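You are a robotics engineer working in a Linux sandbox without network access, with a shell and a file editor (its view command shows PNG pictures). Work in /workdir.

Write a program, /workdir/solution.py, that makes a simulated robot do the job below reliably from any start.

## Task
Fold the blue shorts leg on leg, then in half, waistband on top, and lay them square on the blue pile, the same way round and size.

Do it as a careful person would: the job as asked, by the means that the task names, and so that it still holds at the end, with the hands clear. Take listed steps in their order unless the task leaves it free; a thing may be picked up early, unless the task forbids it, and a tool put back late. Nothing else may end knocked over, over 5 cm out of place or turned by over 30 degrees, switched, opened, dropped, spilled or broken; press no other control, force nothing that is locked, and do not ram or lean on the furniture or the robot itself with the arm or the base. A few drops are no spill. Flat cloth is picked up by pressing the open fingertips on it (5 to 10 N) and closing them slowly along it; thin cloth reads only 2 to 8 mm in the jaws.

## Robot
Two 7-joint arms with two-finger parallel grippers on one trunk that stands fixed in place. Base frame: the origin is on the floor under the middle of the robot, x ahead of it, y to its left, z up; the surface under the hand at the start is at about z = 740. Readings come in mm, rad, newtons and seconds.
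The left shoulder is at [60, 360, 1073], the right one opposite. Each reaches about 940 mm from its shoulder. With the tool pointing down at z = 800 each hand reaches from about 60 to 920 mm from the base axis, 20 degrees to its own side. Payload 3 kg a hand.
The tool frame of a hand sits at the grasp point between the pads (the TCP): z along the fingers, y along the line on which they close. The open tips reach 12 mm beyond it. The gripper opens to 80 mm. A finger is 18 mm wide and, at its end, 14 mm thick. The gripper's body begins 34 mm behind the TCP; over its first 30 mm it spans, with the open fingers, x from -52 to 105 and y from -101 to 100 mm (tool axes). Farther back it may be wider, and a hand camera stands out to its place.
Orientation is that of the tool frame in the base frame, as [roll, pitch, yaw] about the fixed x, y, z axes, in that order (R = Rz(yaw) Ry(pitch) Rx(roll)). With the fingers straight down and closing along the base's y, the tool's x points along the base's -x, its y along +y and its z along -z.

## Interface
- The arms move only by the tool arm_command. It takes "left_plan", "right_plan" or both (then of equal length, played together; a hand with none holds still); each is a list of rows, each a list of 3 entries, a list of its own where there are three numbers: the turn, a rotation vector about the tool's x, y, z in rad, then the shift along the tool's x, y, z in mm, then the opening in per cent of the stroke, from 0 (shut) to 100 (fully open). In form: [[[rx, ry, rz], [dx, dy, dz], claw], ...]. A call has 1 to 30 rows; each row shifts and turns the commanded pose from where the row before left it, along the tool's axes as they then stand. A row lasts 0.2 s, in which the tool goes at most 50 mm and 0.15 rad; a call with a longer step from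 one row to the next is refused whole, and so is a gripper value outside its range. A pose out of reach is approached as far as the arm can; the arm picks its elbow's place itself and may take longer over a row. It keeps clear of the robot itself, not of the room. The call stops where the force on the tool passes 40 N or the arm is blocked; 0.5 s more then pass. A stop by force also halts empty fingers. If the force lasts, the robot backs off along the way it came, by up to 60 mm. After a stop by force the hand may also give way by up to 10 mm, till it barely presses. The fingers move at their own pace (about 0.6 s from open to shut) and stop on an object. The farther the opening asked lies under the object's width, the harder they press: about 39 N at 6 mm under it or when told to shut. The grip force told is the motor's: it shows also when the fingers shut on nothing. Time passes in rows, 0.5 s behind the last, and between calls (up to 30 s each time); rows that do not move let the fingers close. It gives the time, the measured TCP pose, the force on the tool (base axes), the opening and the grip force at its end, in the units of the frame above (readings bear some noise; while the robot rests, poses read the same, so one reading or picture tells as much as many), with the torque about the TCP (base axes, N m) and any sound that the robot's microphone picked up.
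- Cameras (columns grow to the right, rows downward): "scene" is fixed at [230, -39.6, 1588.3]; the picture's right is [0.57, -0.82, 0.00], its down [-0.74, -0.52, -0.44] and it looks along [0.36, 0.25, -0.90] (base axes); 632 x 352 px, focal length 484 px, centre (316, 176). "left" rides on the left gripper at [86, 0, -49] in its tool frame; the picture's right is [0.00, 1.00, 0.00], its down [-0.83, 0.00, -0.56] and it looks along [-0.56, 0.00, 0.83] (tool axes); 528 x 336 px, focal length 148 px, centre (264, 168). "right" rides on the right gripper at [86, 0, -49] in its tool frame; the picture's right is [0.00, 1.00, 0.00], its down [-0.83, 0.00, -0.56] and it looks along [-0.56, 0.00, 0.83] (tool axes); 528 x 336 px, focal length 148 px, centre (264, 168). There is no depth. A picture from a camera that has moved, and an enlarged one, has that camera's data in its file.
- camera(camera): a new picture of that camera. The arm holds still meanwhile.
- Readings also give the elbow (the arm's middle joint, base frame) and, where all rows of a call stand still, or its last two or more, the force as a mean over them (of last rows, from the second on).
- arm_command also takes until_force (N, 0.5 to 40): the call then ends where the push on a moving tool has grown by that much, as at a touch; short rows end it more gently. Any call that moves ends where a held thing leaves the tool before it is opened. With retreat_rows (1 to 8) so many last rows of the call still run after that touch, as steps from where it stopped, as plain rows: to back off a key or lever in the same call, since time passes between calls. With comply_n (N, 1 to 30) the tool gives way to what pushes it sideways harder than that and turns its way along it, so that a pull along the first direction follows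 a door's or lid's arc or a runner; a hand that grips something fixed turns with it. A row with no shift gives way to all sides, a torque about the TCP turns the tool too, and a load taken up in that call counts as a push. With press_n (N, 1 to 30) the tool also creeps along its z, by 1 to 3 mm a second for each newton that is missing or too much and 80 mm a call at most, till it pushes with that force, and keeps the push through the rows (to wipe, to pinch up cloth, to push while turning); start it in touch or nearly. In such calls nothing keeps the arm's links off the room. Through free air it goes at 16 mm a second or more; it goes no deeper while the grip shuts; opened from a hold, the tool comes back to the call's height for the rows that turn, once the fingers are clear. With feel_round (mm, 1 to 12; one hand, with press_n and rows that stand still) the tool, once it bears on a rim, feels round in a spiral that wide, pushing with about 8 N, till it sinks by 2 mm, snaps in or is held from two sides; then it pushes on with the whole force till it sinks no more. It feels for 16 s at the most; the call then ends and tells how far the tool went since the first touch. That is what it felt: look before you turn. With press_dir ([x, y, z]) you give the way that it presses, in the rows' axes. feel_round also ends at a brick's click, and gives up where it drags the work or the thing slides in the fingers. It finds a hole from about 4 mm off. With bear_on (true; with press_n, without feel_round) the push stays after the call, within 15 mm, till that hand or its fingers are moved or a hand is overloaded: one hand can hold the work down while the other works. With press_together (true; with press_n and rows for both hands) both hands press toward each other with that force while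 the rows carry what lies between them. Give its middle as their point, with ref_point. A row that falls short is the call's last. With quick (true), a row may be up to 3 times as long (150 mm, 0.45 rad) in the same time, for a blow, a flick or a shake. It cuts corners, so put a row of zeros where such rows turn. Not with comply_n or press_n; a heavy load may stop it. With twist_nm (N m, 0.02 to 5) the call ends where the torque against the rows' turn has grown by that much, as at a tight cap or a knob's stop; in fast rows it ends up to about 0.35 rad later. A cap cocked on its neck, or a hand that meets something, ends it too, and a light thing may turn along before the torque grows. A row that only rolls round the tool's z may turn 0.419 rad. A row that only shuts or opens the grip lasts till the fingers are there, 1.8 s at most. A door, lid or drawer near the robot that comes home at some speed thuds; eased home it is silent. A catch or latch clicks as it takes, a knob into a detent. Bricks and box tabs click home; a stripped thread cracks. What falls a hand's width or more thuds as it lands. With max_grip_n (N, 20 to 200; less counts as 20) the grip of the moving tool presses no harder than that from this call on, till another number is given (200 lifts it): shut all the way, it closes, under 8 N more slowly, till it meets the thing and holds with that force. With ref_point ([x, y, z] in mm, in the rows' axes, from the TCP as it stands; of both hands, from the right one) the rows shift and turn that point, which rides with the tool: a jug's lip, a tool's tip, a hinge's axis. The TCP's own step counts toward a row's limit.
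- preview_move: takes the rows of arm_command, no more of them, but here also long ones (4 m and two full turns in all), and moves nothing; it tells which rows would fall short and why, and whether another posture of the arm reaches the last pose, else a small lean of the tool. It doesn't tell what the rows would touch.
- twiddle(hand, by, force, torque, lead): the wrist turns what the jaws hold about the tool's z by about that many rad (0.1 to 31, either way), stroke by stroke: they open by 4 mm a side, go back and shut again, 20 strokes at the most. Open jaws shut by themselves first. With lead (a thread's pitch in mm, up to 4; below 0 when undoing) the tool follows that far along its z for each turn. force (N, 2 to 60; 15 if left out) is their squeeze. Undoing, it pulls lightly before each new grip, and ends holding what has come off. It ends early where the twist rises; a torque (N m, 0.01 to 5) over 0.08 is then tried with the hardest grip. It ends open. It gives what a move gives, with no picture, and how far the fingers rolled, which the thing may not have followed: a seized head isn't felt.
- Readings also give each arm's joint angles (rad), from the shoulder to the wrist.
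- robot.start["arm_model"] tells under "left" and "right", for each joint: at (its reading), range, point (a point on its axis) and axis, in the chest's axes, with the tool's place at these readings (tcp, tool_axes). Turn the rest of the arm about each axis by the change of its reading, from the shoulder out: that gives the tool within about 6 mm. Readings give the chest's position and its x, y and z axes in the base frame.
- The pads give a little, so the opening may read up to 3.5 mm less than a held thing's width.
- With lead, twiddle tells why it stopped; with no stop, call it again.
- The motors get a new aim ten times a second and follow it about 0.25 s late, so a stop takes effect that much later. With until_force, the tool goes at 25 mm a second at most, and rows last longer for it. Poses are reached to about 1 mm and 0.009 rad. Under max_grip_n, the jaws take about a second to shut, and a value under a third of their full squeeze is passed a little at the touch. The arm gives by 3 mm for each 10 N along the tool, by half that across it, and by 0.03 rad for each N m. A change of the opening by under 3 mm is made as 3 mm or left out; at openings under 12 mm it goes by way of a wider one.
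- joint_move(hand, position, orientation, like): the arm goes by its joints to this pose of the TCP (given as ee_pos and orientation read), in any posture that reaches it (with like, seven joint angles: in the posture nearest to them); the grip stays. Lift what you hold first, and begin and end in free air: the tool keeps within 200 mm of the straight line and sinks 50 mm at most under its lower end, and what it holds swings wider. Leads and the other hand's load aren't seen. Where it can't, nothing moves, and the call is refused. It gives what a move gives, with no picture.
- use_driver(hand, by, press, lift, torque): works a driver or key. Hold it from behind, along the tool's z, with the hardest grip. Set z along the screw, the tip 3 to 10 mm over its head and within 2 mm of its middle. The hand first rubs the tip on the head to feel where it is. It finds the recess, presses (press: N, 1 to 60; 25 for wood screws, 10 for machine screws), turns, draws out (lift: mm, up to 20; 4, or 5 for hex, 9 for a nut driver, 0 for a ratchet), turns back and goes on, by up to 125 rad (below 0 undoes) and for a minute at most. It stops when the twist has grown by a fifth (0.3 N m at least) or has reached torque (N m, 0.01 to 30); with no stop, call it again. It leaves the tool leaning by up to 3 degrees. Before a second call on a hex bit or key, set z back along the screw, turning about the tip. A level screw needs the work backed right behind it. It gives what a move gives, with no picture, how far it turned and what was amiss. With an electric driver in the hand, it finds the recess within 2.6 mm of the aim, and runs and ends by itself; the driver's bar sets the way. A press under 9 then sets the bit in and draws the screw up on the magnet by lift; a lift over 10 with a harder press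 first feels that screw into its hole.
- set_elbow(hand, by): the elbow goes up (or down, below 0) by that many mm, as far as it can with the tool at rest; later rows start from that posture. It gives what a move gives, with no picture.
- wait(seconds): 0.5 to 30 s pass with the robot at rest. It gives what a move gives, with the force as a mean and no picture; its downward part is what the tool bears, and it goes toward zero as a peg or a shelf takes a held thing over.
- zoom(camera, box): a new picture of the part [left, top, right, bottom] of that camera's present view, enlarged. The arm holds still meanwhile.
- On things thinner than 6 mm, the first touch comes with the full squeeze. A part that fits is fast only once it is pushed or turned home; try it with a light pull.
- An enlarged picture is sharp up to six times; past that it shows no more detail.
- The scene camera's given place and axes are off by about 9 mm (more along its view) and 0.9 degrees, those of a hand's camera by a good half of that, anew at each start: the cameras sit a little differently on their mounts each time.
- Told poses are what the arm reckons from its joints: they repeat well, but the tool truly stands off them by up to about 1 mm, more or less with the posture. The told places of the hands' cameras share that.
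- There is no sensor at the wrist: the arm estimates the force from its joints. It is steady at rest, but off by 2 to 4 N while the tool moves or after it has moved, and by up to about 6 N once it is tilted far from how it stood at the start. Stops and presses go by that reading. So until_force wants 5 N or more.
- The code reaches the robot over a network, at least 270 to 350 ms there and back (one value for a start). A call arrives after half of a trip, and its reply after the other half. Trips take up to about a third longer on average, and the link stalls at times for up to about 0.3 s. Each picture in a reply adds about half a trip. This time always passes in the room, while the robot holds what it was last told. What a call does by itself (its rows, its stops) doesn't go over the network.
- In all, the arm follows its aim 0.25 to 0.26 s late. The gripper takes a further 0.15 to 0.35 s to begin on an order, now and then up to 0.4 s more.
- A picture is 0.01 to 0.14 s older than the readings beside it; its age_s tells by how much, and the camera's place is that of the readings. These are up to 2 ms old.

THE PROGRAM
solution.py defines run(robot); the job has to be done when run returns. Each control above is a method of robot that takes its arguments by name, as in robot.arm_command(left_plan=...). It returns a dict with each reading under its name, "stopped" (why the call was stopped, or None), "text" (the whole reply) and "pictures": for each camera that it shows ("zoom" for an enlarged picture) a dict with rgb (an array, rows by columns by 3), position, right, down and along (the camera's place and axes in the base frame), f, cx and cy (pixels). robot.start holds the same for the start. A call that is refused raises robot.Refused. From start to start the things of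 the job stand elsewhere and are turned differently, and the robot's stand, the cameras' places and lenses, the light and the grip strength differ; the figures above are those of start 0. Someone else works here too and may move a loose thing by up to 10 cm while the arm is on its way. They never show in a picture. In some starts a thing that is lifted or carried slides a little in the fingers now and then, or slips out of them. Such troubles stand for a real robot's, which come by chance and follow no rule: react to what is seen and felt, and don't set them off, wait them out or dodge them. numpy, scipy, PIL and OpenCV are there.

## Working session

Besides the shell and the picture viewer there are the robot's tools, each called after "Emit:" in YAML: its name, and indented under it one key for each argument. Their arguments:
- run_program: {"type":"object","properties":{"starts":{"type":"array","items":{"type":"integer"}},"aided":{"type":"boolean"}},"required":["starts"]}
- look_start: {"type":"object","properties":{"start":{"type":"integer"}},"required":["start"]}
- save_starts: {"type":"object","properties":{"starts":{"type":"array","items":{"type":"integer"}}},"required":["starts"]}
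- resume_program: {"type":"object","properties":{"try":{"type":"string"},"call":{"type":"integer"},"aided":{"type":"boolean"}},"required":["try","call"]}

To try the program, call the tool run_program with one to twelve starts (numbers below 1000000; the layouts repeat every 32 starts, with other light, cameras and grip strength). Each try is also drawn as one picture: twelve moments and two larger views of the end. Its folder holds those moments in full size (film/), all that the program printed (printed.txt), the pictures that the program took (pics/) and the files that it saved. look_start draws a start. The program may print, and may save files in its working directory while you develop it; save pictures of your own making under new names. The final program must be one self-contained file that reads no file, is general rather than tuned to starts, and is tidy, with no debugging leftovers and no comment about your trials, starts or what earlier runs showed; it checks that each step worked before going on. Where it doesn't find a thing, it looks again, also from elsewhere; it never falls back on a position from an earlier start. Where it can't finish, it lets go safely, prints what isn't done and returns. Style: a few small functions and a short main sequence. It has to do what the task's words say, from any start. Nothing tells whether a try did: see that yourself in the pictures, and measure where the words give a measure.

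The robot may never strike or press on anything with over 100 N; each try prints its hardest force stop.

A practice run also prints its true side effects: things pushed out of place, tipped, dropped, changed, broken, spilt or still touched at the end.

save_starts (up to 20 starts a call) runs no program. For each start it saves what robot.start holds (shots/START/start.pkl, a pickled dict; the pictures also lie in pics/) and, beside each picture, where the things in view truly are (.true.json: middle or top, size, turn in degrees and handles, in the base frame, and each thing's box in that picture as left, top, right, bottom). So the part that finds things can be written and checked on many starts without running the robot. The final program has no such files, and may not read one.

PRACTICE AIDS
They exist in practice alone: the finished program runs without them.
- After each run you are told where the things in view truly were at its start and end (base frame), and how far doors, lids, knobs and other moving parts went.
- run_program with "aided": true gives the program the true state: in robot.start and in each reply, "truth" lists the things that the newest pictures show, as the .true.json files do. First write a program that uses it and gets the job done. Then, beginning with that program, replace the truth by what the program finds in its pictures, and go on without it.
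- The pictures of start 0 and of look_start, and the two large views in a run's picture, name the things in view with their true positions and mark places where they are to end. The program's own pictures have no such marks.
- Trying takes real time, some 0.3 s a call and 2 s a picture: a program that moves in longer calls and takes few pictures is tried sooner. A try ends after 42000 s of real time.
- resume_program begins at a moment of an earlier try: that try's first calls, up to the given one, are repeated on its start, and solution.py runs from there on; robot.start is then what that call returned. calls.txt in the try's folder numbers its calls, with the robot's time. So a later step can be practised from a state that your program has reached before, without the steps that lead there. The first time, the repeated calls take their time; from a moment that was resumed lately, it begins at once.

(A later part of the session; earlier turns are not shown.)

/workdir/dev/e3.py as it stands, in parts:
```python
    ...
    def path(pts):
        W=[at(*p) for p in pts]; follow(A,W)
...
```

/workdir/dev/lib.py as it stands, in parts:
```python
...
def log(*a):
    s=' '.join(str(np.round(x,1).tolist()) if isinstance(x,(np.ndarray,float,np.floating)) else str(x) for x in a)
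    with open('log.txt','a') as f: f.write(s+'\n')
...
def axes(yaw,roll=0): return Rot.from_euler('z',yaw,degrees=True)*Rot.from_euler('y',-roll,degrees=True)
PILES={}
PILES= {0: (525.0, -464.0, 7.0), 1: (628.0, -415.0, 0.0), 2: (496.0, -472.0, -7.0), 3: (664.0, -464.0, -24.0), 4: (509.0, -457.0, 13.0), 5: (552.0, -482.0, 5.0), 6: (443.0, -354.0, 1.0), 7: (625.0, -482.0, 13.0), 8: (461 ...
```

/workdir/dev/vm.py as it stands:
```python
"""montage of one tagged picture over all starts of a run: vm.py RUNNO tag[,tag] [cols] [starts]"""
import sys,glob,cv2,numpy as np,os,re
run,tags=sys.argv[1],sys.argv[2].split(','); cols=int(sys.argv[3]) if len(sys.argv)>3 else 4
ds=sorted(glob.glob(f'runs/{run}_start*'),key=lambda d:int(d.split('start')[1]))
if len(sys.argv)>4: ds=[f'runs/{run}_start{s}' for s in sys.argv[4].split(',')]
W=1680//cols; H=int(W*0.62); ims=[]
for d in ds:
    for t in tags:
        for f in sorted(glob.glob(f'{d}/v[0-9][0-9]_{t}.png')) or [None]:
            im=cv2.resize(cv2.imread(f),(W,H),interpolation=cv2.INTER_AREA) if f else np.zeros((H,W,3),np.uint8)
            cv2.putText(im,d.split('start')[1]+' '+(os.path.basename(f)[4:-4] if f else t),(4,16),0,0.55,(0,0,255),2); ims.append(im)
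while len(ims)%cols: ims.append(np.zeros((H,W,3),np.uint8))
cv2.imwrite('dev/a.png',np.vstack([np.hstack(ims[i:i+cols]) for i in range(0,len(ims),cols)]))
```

```bash
cd /workdir; grep -v "^PV" runs/012_start1/log.txt | cut -c1-250; grep "^PV" runs/012_start8/log.txt | sed -n '1p;12p' | cut -c1-700;  grep "^PV" runs/012_start1/log.txt | sed -n '12p' | cut -c1-700; grep -h pile runs/012_start15/log.txt runs/012_start19/log.txt | cut -c1-130; grep -H SHORT runs/012*/log.txt | cut -c1-200; python3 dev/vm.py 012 al,ar,bl,br,cl,cr,dl,dr,el,er 5 9,19
```

```text
pile [{'name': 'folded blue shorts', 'centre': [628.0, -415.0, 764.0], 'size': [317.0, 278.0, 16.0], 'yaw': -90.0, 'tilt': 0, 'foot_top_z': [756.0, 772.0]}, {'name': 'folded blue shorts', 'centre': [619.0, -416.0, 748.0], 'size': [317.0, 278.0, 16.0]
views 55.0 20.7
at | [733, 246, 765] Fz2.0 w0.0 | [301, 354, 765] Fz-1.6 w0.0 
case 275 80 14 78.9 [346.9, 352.9, 1228.9]
95.3
PV 0 1 right hand would fall short: row 1, 2, 3, 4, 5, 6, 7, 8, 9, 10, 11, 12, 13, 14, 15, 16, 17, 18, 19, 20, 21, 22, 23, 24, 25, 26 (row 1: the arm would meet the other arm; short by 5.0 mm and 0.0 rad; another posture of the arm reaches the last pose)
PV 45 0 every row is in reach
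PV 45 0 every row is in reach
pile [{'name': 'folded blue shorts', 'centre': [591.0, -346.0, 764.0], 'size': [317.0, 278.0, 16.0], 'yaw': -106.0, 'tilt': 0, 'fo
pile [{'name': 'folded blue shorts', 'centre': [695.0, -447.0, 764.0], 'size': [317.0, 278.0, 16.0], 'yaw': -86.0, 'tilt': 0, 'foo
runs/012_start16/log.txt:  SHORT right 14.8 [559.4, 128.7, 1005.7] [0.841, 1.131, 0.215, 0.45, -0.572, 2.037, -0.724] 
runs/012_start16/log.txt:  SHORT left 208.9 [585.9, 608.8, 992.2] [-0.274, 0.494, -0.215, 1.548, 0.098, 1.597, -0.03] 
runs/012_start16/log.txt:  SHORT right 106.4 [558.6, 122.3, 1007.2] [0.829, 1.14, 0.227, 0.429, -0.562, 2.065, -0.679] 
runs/012_start19/log.txt:  SHORT left 27.6 [650.9, 555.8, 991.9] [-0.244, 0.642, -0.117, 1.3, 0.079, 1.696, 0.021] 
runs/012_start19/log.txt:  SHORT right 36.2 [632.6, 64.8, 1002.0] [0.761, 1.182, 0.073, 0.375, -0.517, 1.993, -0.883] 
runs/012_start19/log.txt:  SHORT left 182.5 [650.9, 539.8, 997.2] [-0.225, 0.62, -0.108, 1.325, 0.07, 1.695, 0.019] 
runs/012_start19/log.txt:  SHORT right 94.8 [632.3, 64.4, 1001.9] [0.756, 1.14, 0.065, 0.449, -0.497, 1.967, -0.853] 
runs/012_start6/log.txt:  SHORT left 24.5 [732.8, 301.1, 789.5] [0.19, 0.731, -0.086, 1.977, 0.12, -0.002, -3.122] 
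runs/012_start8/log.txt:  SHORT right 35.6 [300.4, 433.1, 800.6] [1.009, 1.466, 0.948, 0.696, -1.408, 1.21, 1.475] 
```

View /workdir/dev/a.png

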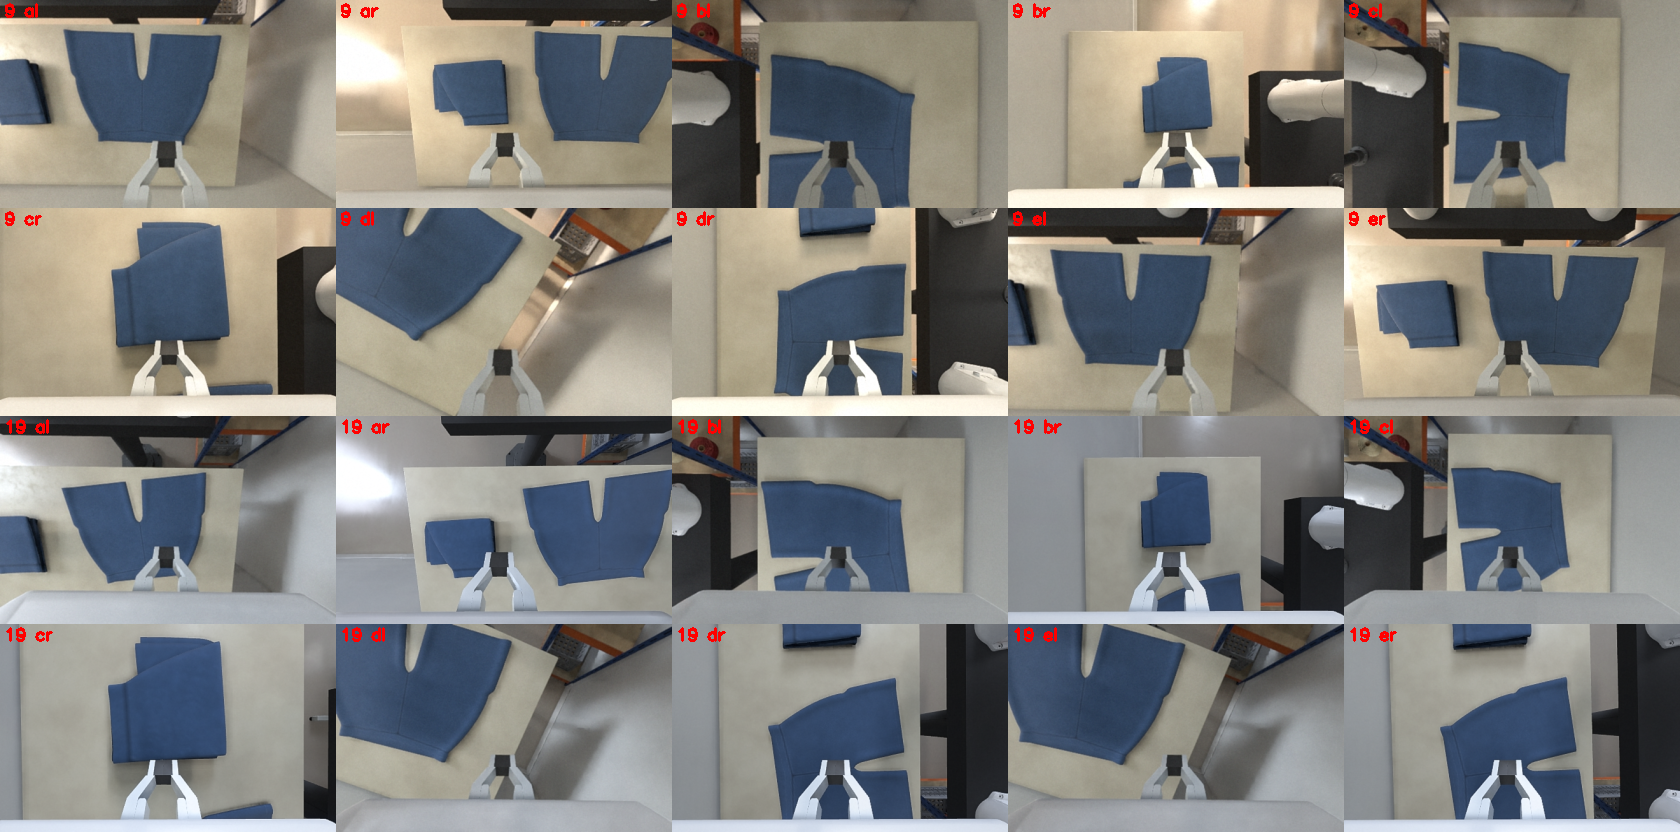

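```bash
cd /workdir; python3 - <<'EOF'
import re
for s in [1,2,6,8,9,14,15,16,17,19,21,30]:
    L=open(f'runs/012_start{s}/log.txt').read().split('\n')
    print(s,[l for l in L if l.startswith('case')][0],[l for l in L if l.startswith('at')][0][:80])
    o=[]
    for l in L:
        if l.startswith('PV'):
            t=l.split(' ',3)
            if 'every row' in t[3]: r='ok'
            else:
                r=';'.join(f"{m[0][0]}{m[1].split(',')[0]}-{m[1].split(',')[-1].strip()}:{'arm' if 'other arm' in m[2] else m[2][:22]}" for m in re.findall(r'(\w+) hand would fall short: row ([\d, ]+) \(row \d+: ([^;]*)',t[3]))
            o.append(f'{t[1]}/{t[2]}={r}')
    print('   ',' '.join(o))
EOF
python3 -c "
import pickle;print(pickle.load(open('/workdir/shots/0/start.pkl','rb'))['arm_model']['left']['range'])"
```

```text
1 case 275 80 14 78.9 [346.9, 352.9, 1228.9] at | [733, 246, 765] Fz2.0 w0.0 | [301, 354, 765] Fz-1.6 w0.0 
    0/1=r4-9:arm 0/0.5=l13-13:arm;r7-12:arm 0/0=l13-13:arm;r7-12:arm 15/1=ok 15/0.5=ok 15/0=ok 30/1=ok 30/0.5=ok 30/0=ok 45/1=r12-12:joint 7 at its end (1  45/0.5=ok 45/0=ok
2 case 275 110 14 50.3 [341.9, 326.8, 1235.0] at | [734, 277, 764] Fz0.8 w0.0 | [300, 383, 765] Fz-0.7 w0.0 
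    0/1=l17-17:arm;r4-16:arm 0/0.5=l13-14:arm;r5-13:arm 0/0=l13-13:arm;r7-13:arm 15/1=ok 15/0.5=ok 15/0=ok 30/1=ok 30/0.5=ok 30/0=ok 45/1=r12-12:joint 7 at its end (1  45/0.5=ok 45/0=ok
6 case 275 135 14 26.5 [329.1, 314.9, 1252.9] at | [733, 301, 790] Fz0.7 w0.0 | [299, 408, 764] Fz-0.9 w0.0 
    0/1=l14-15:arm;r5-14:arm 0/0.5=l15-15:arm;r5-14:arm 0/0=l14-14:arm;r7-13:arm 15/1=l6-6:arm;r5-5:arm 15/0.5=l14-14:arm;r8-13:arm 15/0=l14-15:arm;r8-14:arm 30/1=ok 30/0.5=ok 30/0=ok 45/1=ok 45/0.5=ok 45/0=ok
8 case 275 160 14 2.5 [340.9, 326.1, 1237.1] at | [733, 327, 765] Fz-0.3 w0.0 | [300, 433, 801] Fz-2.6 w0.0 
    0/1=r1-26:arm 0/0.5=l13-14:arm;r5-13:arm 0/0=l6-6:arm;r5-5:arm 15/1=l15-15:arm;r5-14:arm 15/0.5=ok 15/0=ok 30/1=ok 30/0.5=ok 30/0=ok 45/1=ok 45/0.5=ok 45/0=ok
9 case 333 125 14 20.8 [360.9, 385.0, 1196.0] at | [791, 292, 765] Fz0.4 w0.0 | [358, 398, 765] Fz-0.4 w0.0 
    0/1=l14-14:arm;r7-13:arm 0/0.5=l14-14:arm;r6-13:arm 0/0=l11-12:arm;r5-11:arm 15/1=ok 15/0.5=ok 15/0=ok 30/1=ok 30/0.5=ok 30/0=ok 45/1=ok 45/0.5=ok 45/0=ok
14 case 333 150 14 -2.7 [360.0, 402.1, 1196.1] at | [792, 316, 766] Fz-3.7 w0.0 | [358, 421, 767] Fz1.5 w0.0 
    0/1=l13-14:arm;r6-13:arm 0/0.5=l15-15:arm;r5-14:arm 0/0=l12-13:arm;r5-12:arm 15/1=ok 15/0.5=r7-12:arm 15/0=r7-11:arm 30/1=ok 30/0.5=ok 30/0=ok 45/1=r2-29:joint 4 at its end (1  45/0.5=ok 45/0=ok
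15 case 275 80 30 99.8 [347.0, 351.0, 1229.0] at | [734, 245, 765] Fz0.6 w0.0 | [300, 353, 765] Fz0.0 w0.0 
    0/1=ok 0/0.5=l13-13:arm;r7-13:arm 0/0=l13-13:arm;r7-12:arm 15/1=ok 15/0.5=ok 15/0=ok 30/1=ok 30/0.5=ok 30/0=ok 45/1=ok 45/0.5=ok 45/0=ok
16 case 275 110 30 71.6 [346.0, 366.2, 1231.1] at | [733, 277, 765] Fz-2.6 w0.0 | [301, 384, 765] Fz-0.3 w0.0 
    0/1=r4-9:arm 0/0.5=l6-6:arm;r5-5:arm 0/0=l14-15:arm;r7-14:arm 15/1=ok 15/0.5=ok 15/0=ok 30/1=ok 30/0.5=ok 30/0=ok 45/1=r13-13:joint 7 at its end (1  45/0.5=ok 45/0=ok
17 case 275 135 30 47.9 [344.8, 375.1, 1233.0] at | [733, 301, 765] Fz-1.8 w0.0 | [302, 408, 765] Fz-1.0 w0.0 
    0/1=r4-14:arm 0/0.5=l14-15:arm;r5-14:arm 0/0=l15-15:arm;r7-14:arm 15/1=ok 15/0.5=ok 15/0=r8-12:arm 30/1=ok 30/0.5=ok 30/0=ok 45/1=r13-13:the arm can't take tha 45/0.5=ok 45/0=ok
19 case 275 160 30 24.2 [343.1, 383.0, 1233.9] at | [733, 327, 765] Fz0.0 w0.0 | [299, 433, 764] Fz-0.3 w0.0 
    0/1=l16-18:arm;r5-17:arm 0/0.5=l14-14:arm;r5-13:arm 0/0=l17-17:arm;r6-16:arm 15/1=r5-8:arm 15/0.5=l12-12:arm;r9-11:arm 15/0=l15-15:arm;r8-14:arm 30/1=ok 30/0.5=ok 30/0=ok 45/1=ok 45/0.5=ok 45/0=ok
21 case 333 125 30 41.8 [361.0, 392.0, 1195.1] at | [791, 291, 765] Fz-0.5 w0.0 | [358, 398, 765] Fz3.2 w0.0 
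    0/1=ok 0/0.5=l12-12:arm;r6-11:arm 0/0=l12-13:arm;r6-12:arm 15/1=ok 15/0.5=ok 15/0=ok 30/1=ok 30/0.5=ok 30/0=ok 45/1=ok 45/0.5=ok 45/0=ok
30 case 333 150 30 18.5 [358.9, 413.9, 1193.0] at | [790, 317, 764] Fz0.2 w0.0 | [358, 423, 765] Fz1.6 w0.0 
    0/1=l13-13:arm;r8-13:arm 0/0.5=l13-14:arm;r6-13:arm 0/0=l12-12:arm;r6-11:arm 15/1=ok 15/0.5=ok 15/0=ok 30/1=ok 30/0.5=ok 30/0=ok 45/1=ok 45/0.5=ok 45/0=ok
[[-2.86234, 2.86234], [-1.72788, 1.72788], [-2.86234, 2.86234], [0.10472, 3.03687], [-2.86234, 2.86234], [-0.57596, 3.12414], [-3.64774, 2.07694]]
```

```bash
cd /workdir; cat > dev/see.py <<'EOF'
import cv2
import numpy as np
from scipy.ndimage import gaussian_filter1d, map_coordinates
from scipy.optimize import least_squares
from scipy.spatial.transform import Rotation as Rot
TABLE=740.0
FLAT=TABLE+4
GRIPPER=np.array([[226,190],[302,190],[368,262],[528,262],[528,336],[0,336],[0,262],[160,262]])
class View:
    def __init__(s,hand,pic):
        s.hand=hand; s.pic=pic; s.axes=np.array([pic['right'],pic['down'],pic['along']],float).T
        rgb=cv2.GaussianBlur(pic['rgb'].astype(np.float32),(0,0),0.7); s.rgb=rgb
        s.free=np.zeros(rgb.shape[:2],np.uint8); s.free[3:-3,3:-3]=1; cv2.fillPoly(s.free,[GRIPPER],0)
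        hue=(rgb[...,2]+8)/(rgb[...,0]+8)
        lit=(s.free>0)&(rgb.max(2)>40)
        plain=np.percentile(hue[lit],30); blue=lit&(hue>1.4*plain)
        rim=lit&~blue&(cv2.dilate(blue.astype(np.uint8),np.ones((15,15)))>0)
        excess=rgb[...,2]-np.median(hue[rim] if rim.any() else plain)*rgb[...,0]
        s.blue=excess/(np.median(excess[blue]) if blue.any() else 255)
    def camera(s,mount):
        e=mount[s.hand]
        return np.array(s.pic['position'])+s.axes@e[:3], s.axes@Rot.from_rotvec(e[3:6]).as_matrix(), s.pic['f']*(1+e[6])
    def pixels(s,P,mount):
        o,A,f=s.camera(mount); d=(P-o)@A
        return f*d[...,:2]/np.maximum(d[...,2:],1)+[s.pic['cx']-0.5,s.pic['cy']-0.5]
    def points(s,px,z,mount):
        o,A,f=s.camera(mount); d=np.c_[(px-[s.pic['cx']-0.5,s.pic['cy']-0.5])/f,np.ones(len(px))]@A.T
        return o+d*((z-o[2])/d[:,2:])
def sample(img,px): return map_coordinates(img,[px[...,1],px[...,0]],order=1,mode='nearest')
X0,X1,Y0,Y1,RES=150,1050,-800,750,2.0
def grid(z):
    x,y=np.meshgrid(np.arange(X0,X1,RES),np.arange(Y0,Y1,RES),indexing='ij')
    return np.stack([x,y,np.full_like(x,z)],-1)
def blobs(views,z,mount):
    P=grid(z); total=np.zeros(P.shape[:2]); weight=total+1e-9
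    for v in views:
        px=v.pixels(P,mount).astype(np.float32); o=v.camera(mount)[0]
        w=cv2.remap(v.free,px,None,cv2.INTER_NEAREST)*((o[2]-z)/np.linalg.norm(P-o,axis=-1))**6
        total+=w*cv2.remap(v.blue,px,None,cv2.INTER_LINEAR); weight=weight+w
    mask=cv2.morphologyEx((total/weight>0.5).astype(np.uint8),cv2.MORPH_OPEN,np.ones((3,3)))
    cs=sorted(cv2.findContours(mask,cv2.RETR_EXTERNAL,cv2.CHAIN_APPROX_NONE)[0],key=cv2.contourArea,reverse=True)
    return [P[c[:,0,1],c[:,0,0]] for c in cs if cv2.contourArea(c)*RES**2>150**2]
def calibrate(views,outline,free=(1,1,1,1,1,1,1)):
    zero={h:np.zeros(7) for h in('left','right')}; sd=np.array([6,6,8,.01,.01,.01,.01])*free
    E,F=[],[]
    poly=outline[:,:2].astype(np.float32)
    for v in views:
        big=(cv2.resize(v.blue,None,fx=3,fy=3,interpolation=cv2.INTER_CUBIC)>0.5).astype(np.uint8)
        sdf=(cv2.distanceTransform(1-big,cv2.DIST_L2,0)-cv2.distanceTransform(big,cv2.DIST_L2,0)+big-0.5)/3
        F.append(cv2.resize(sdf,None,fx=1/3,fy=1/3,interpolation=cv2.INTER_AREA))
        ys,xs=np.nonzero(big-cv2.erode(big,np.ones((3,3)))); px=(np.c_[xs,ys][::9]+0.5)/3-0.5
        px=px[sample(v.free,px)>0]
        near=[abs(cv2.pointPolygonTest(poly,tuple(p[:2]),True))<25 for p in v.points(px,FLAT,zero)]
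        E.append(px[near])
    pairs=[]
    for i,a in enumerate(views):
        for j,b in enumerate(views):
            if i!=j and len(E[i]):
                ok=sample(cv2.erode(b.free,np.ones((17,17))),b.pixels(a.points(E[i],FLAT,zero),zero))>0
                pairs.append((a,E[i][ok],b,F[j]))
    def mount(x): return {'left':x[:7]*sd,'right':x[7:]*sd}
    def res(x):
        m=mount(x)
        return np.concatenate([sample(f,b.pixels(a.points(px,FLAT,m),m)) for a,px,b,f in pairs]+[x*1.0])
    r=least_squares(res,np.zeros(14),loss='soft_l1',f_scale=0.7,diff_step=None,x_scale=1.0,max_nfev=30)
    return mount(r.x),np.median(np.abs(r.fun[:-14]))
def uv(yaw):
    a=np.radians(yaw); return np.array([np.cos(a),np.sin(a),0]),np.array([-np.sin(a),np.cos(a),0])
def square_up(P):
    def score(yaw):
        return sum((gaussian_filter1d(np.bincount((P@d-(P@d).min()+10.5).astype(int)).astype(float),2.5,mode='constant')**2).sum() for d in uv(yaw))
    return max(np.arange(-40,40,0.25),key=score)
EOF
cat > dev/t1.py <<'EOF'
import sys,glob,pickle,time; sys.path.insert(0,'/workdir/dev')
from see import *
from lib import PILES
PILES.update({15:(591,-346,-16),19:(695,-447,4)})
def load(s,t): return View({'l':'left','r':'right'}[t[-1]],pickle.load(open(glob.glob(f'/workdir/runs/012_start{s}/v??_{t}.pkl')[0],'rb')))
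zero={h:np.zeros(7) for h in('left','right')}
def corners(P):
    yaw=square_up(P); u,v=uv(yaw)
    return np.array([P[np.argmax(P@(a*u+b*v))] for a,b in[(-1,1),(-1,-1),(1,-.6),(1,.6)]])[:,:2],yaw
if __name__=='__main__':
  sets=sys.argv[1].split(','); free=eval(sys.argv[2]) if len(sys.argv)>2 else (1,)*7
  for s in [1,2,6,8,9,14,15,16,17,19,21,30]:
    st=pickle.load(open(f'/workdir/runs/012_start{s}/start.pkl','rb')); T=np.array([t for t in st['truth'] if t['name']=='blue shorts'][0]['own_corners'])[:,:2]
    V={t:load(s,t) for t in ['al','ar']+sets}; t0=time.process_time()
    B=blobs([V['al'],V['ar']],FLAT,zero); e0=corners(B[0])[0]-T
    m,res=calibrate([V[t] for t in sets],B[0],free)
    B=blobs([V['al'],V['ar']],FLAT,m); C,yaw=corners(B[0])
    print(s,len(B),'raw',np.abs(e0).max().round(),'cal',(C-T).round().astype(int).tolist(),'res',res.round(2),'L',m['left'][:3].round().astype(int),np.degrees(m['left'][3:6]).round(1),m['left'][6].round(3),'R',m['right'][:3].round().astype(int),m['right'][6].round(3),round(time.process_time()-t0,1))
EOF
python3 dev/t1.py al,ar,bl,cl,dl,dr,el,er; python3 dev/t1.py al,ar,bl 1,1,1,1,1,1,0
```

```text
1 2 raw 11.0 cal [[1, -4], [1, 4], [3, 7], [5, 10]] res 0.24 L [0 0 4] [ 0.4 -0.1  0.4] -0.001 R [ 2 -1 -8] -0.003 3.4
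2 2 raw 18.0 cal [[1, -5], [-2, 6], [-4, 4], [0, 6]] res 0.24 L [ -1   0 -17] [-0.   0.4 -0. ] -0.006 R [ 2  5 -6] -0.002 3.1
6 2 raw 13.0 cal [[0, -3], [2, 3], [-2, 4], [1, 9]] res 0.25 L [3 5 2] [ 0.3  0.1 -0.1] 0.0 R [5 0 3] 0.0 3.8
8 2 raw 39.0 cal [[-2, -7], [1, 5], [-4, 5], [1, 7]] res 0.28 L [ 2 -6  1] [-0.1 -0.1 -0.3] 0.0 R [-2  0 16] 0.004 2.5
9 2 raw 5.0 cal [[0, -4], [-1, 6], [0, 7], [0, 9]] res 0.27 L [ 0 -3  5] [-0.1 -0.1 -0.2] -0.0 R [-2  3 -1] 0.0 4.9
14 2 raw 22.0 cal [[-1, -5], [1, 4], [-1, 4], [2, 12]] res 0.26 L [-2  1 -4] [-0.1  0.   0.3] -0.001 R [-4  3  2] 0.002 4.1
15 2 raw 15.0 cal [[4, -5], [-2, 3], [0, 0], [5, 5]] res 0.26 L [ 2  1 -8] [0.4 0.2 0.2] -0.004 R [-6  0  0] 0.0 3.7
16 2 raw 21.0 cal [[2, -5], [-2, 7], [0, 4], [3, 5]] res 0.25 L [ 5  1 -3] [ 0.7 -0.2 -0.5] -0.001 R [-5  0  1] 0.0 3.7
17 2 raw 23.0 cal [[0, -5], [-1, 3], [0, 4], [4, 7]] res 0.28 L [0 0 5] [0.4 0.  0.2] -0.0 R [-8  1  6] -0.0 2.3
19 2 raw 63.0 cal [[1, -5], [1, 2], [-51, -9], [3, 7]] res 0.23 L [  1   2 -11] [ 0.3 -0.  -0.7] -0.007 R [4 2 2] -0.001 3.5
21 2 raw 17.0 cal [[2, -5], [0, 7], [0, 6], [3, 9]] res 0.26 L [ 0 -2  3] [ 0.4 -0.5 -0.1] 0.0 R [-6  2 -5] 0.0 4.1
30 2 raw 8.0 cal [[2, -3], [0, 7], [0, 4], [3, 7]] res 0.26 L [ 1  0 -3] [ 0.2 -0.  -0.3] -0.001 R [ 1  0 -6] -0.002 4.2
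1 2 raw 11.0 cal [[1, -4], [3, 4], [3, 7], [5, 12]] res 0.24 L [ 1 -1  4] [ 0.3 -0.1  0.1] -0.0 R [  4   1 -10] 0.0 0.9
2 2 raw 18.0 cal [[7, -5], [0, 14], [-10, 8], [-4, 4]] res 0.22 L [  0  -1 -12] [-0.1  0.3  0.4] 0.0 R [11  2 -1] 0.0 1.1
6 2 raw 13.0 cal [[2, -3], [-2, 7], [-2, 4], [3, 5]] res 0.23 L [4 4 3] [ 0.2 -0.   0.1] 0.0 R [5 1 3] 0.0 1.1
8 2 raw 39.0 cal [[-4, -3], [-3, -1], [-2, 3], [3, 15]] res 0.28 L [ 3 -5 -4] [ 0.  -0.1 -0.1] 0.0 R [-5 -4  6] 0.0 1.1
9 2 raw 5.0 cal [[2, -4], [-1, 6], [-2, 7], [-2, 11]] res 0.27 L [ 0 -2  7] [ 0.1 -0.  -0.2] 0.0 R [ 0  3 -1] 0.0 1.1
14 2 raw 22.0 cal [[1, -7], [3, 6], [-1, 8], [2, 10]] res 0.26 L [-2  0 -1] [-0.1 -0.   0.1] -0.0 R [0 5 3] 0.0 1.0
15 2 raw 15.0 cal [[4, -7], [2, 5], [0, 4], [3, 7]] res 0.23 L [ 4 -2 -6] [0.1 0.2 0. ] 0.0 R [0 2 1] 0.0 1.1
16 2 raw 21.0 cal [[4, -5], [-2, 11], [-2, 6], [1, 7]] res 0.26 L [ 6 -2 -1] [ 0.3 -0.1 -0.1] 0.0 R [2 0 0] 0.0 1.0
17 2 raw 23.0 cal [[2, -5], [-1, 5], [-4, 6], [2, 7]] res 0.25 L [-1  1  7] [0.5 0.1 0.6] 0.0 R [-4 -1  6] 0.0 1.0
19 2 raw 63.0 cal [[3, -5], [-1, 6], [-53, -9], [3, 7]] res 0.22 L [  1  -1 -13] [-0.1  0.1 -0.5] 0.0 R [8 1 1] 0.0 0.9
21 2 raw 17.0 cal [[6, -7], [2, 13], [-4, 8], [-1, 5]] res 0.24 L [ 1 -3  9] [ 0.2 -0.6  0.2] 0.0 R [0 1 1] 0.0 1.0
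30 2 raw 8.0 cal [[4, -3], [0, 9], [-4, 4], [1, 5]] res 0.24 L [ 1  0 -1] [ 0.1 -0.  -0.1] 0.0 R [ 3  0 -3] 0.0 0.8
```

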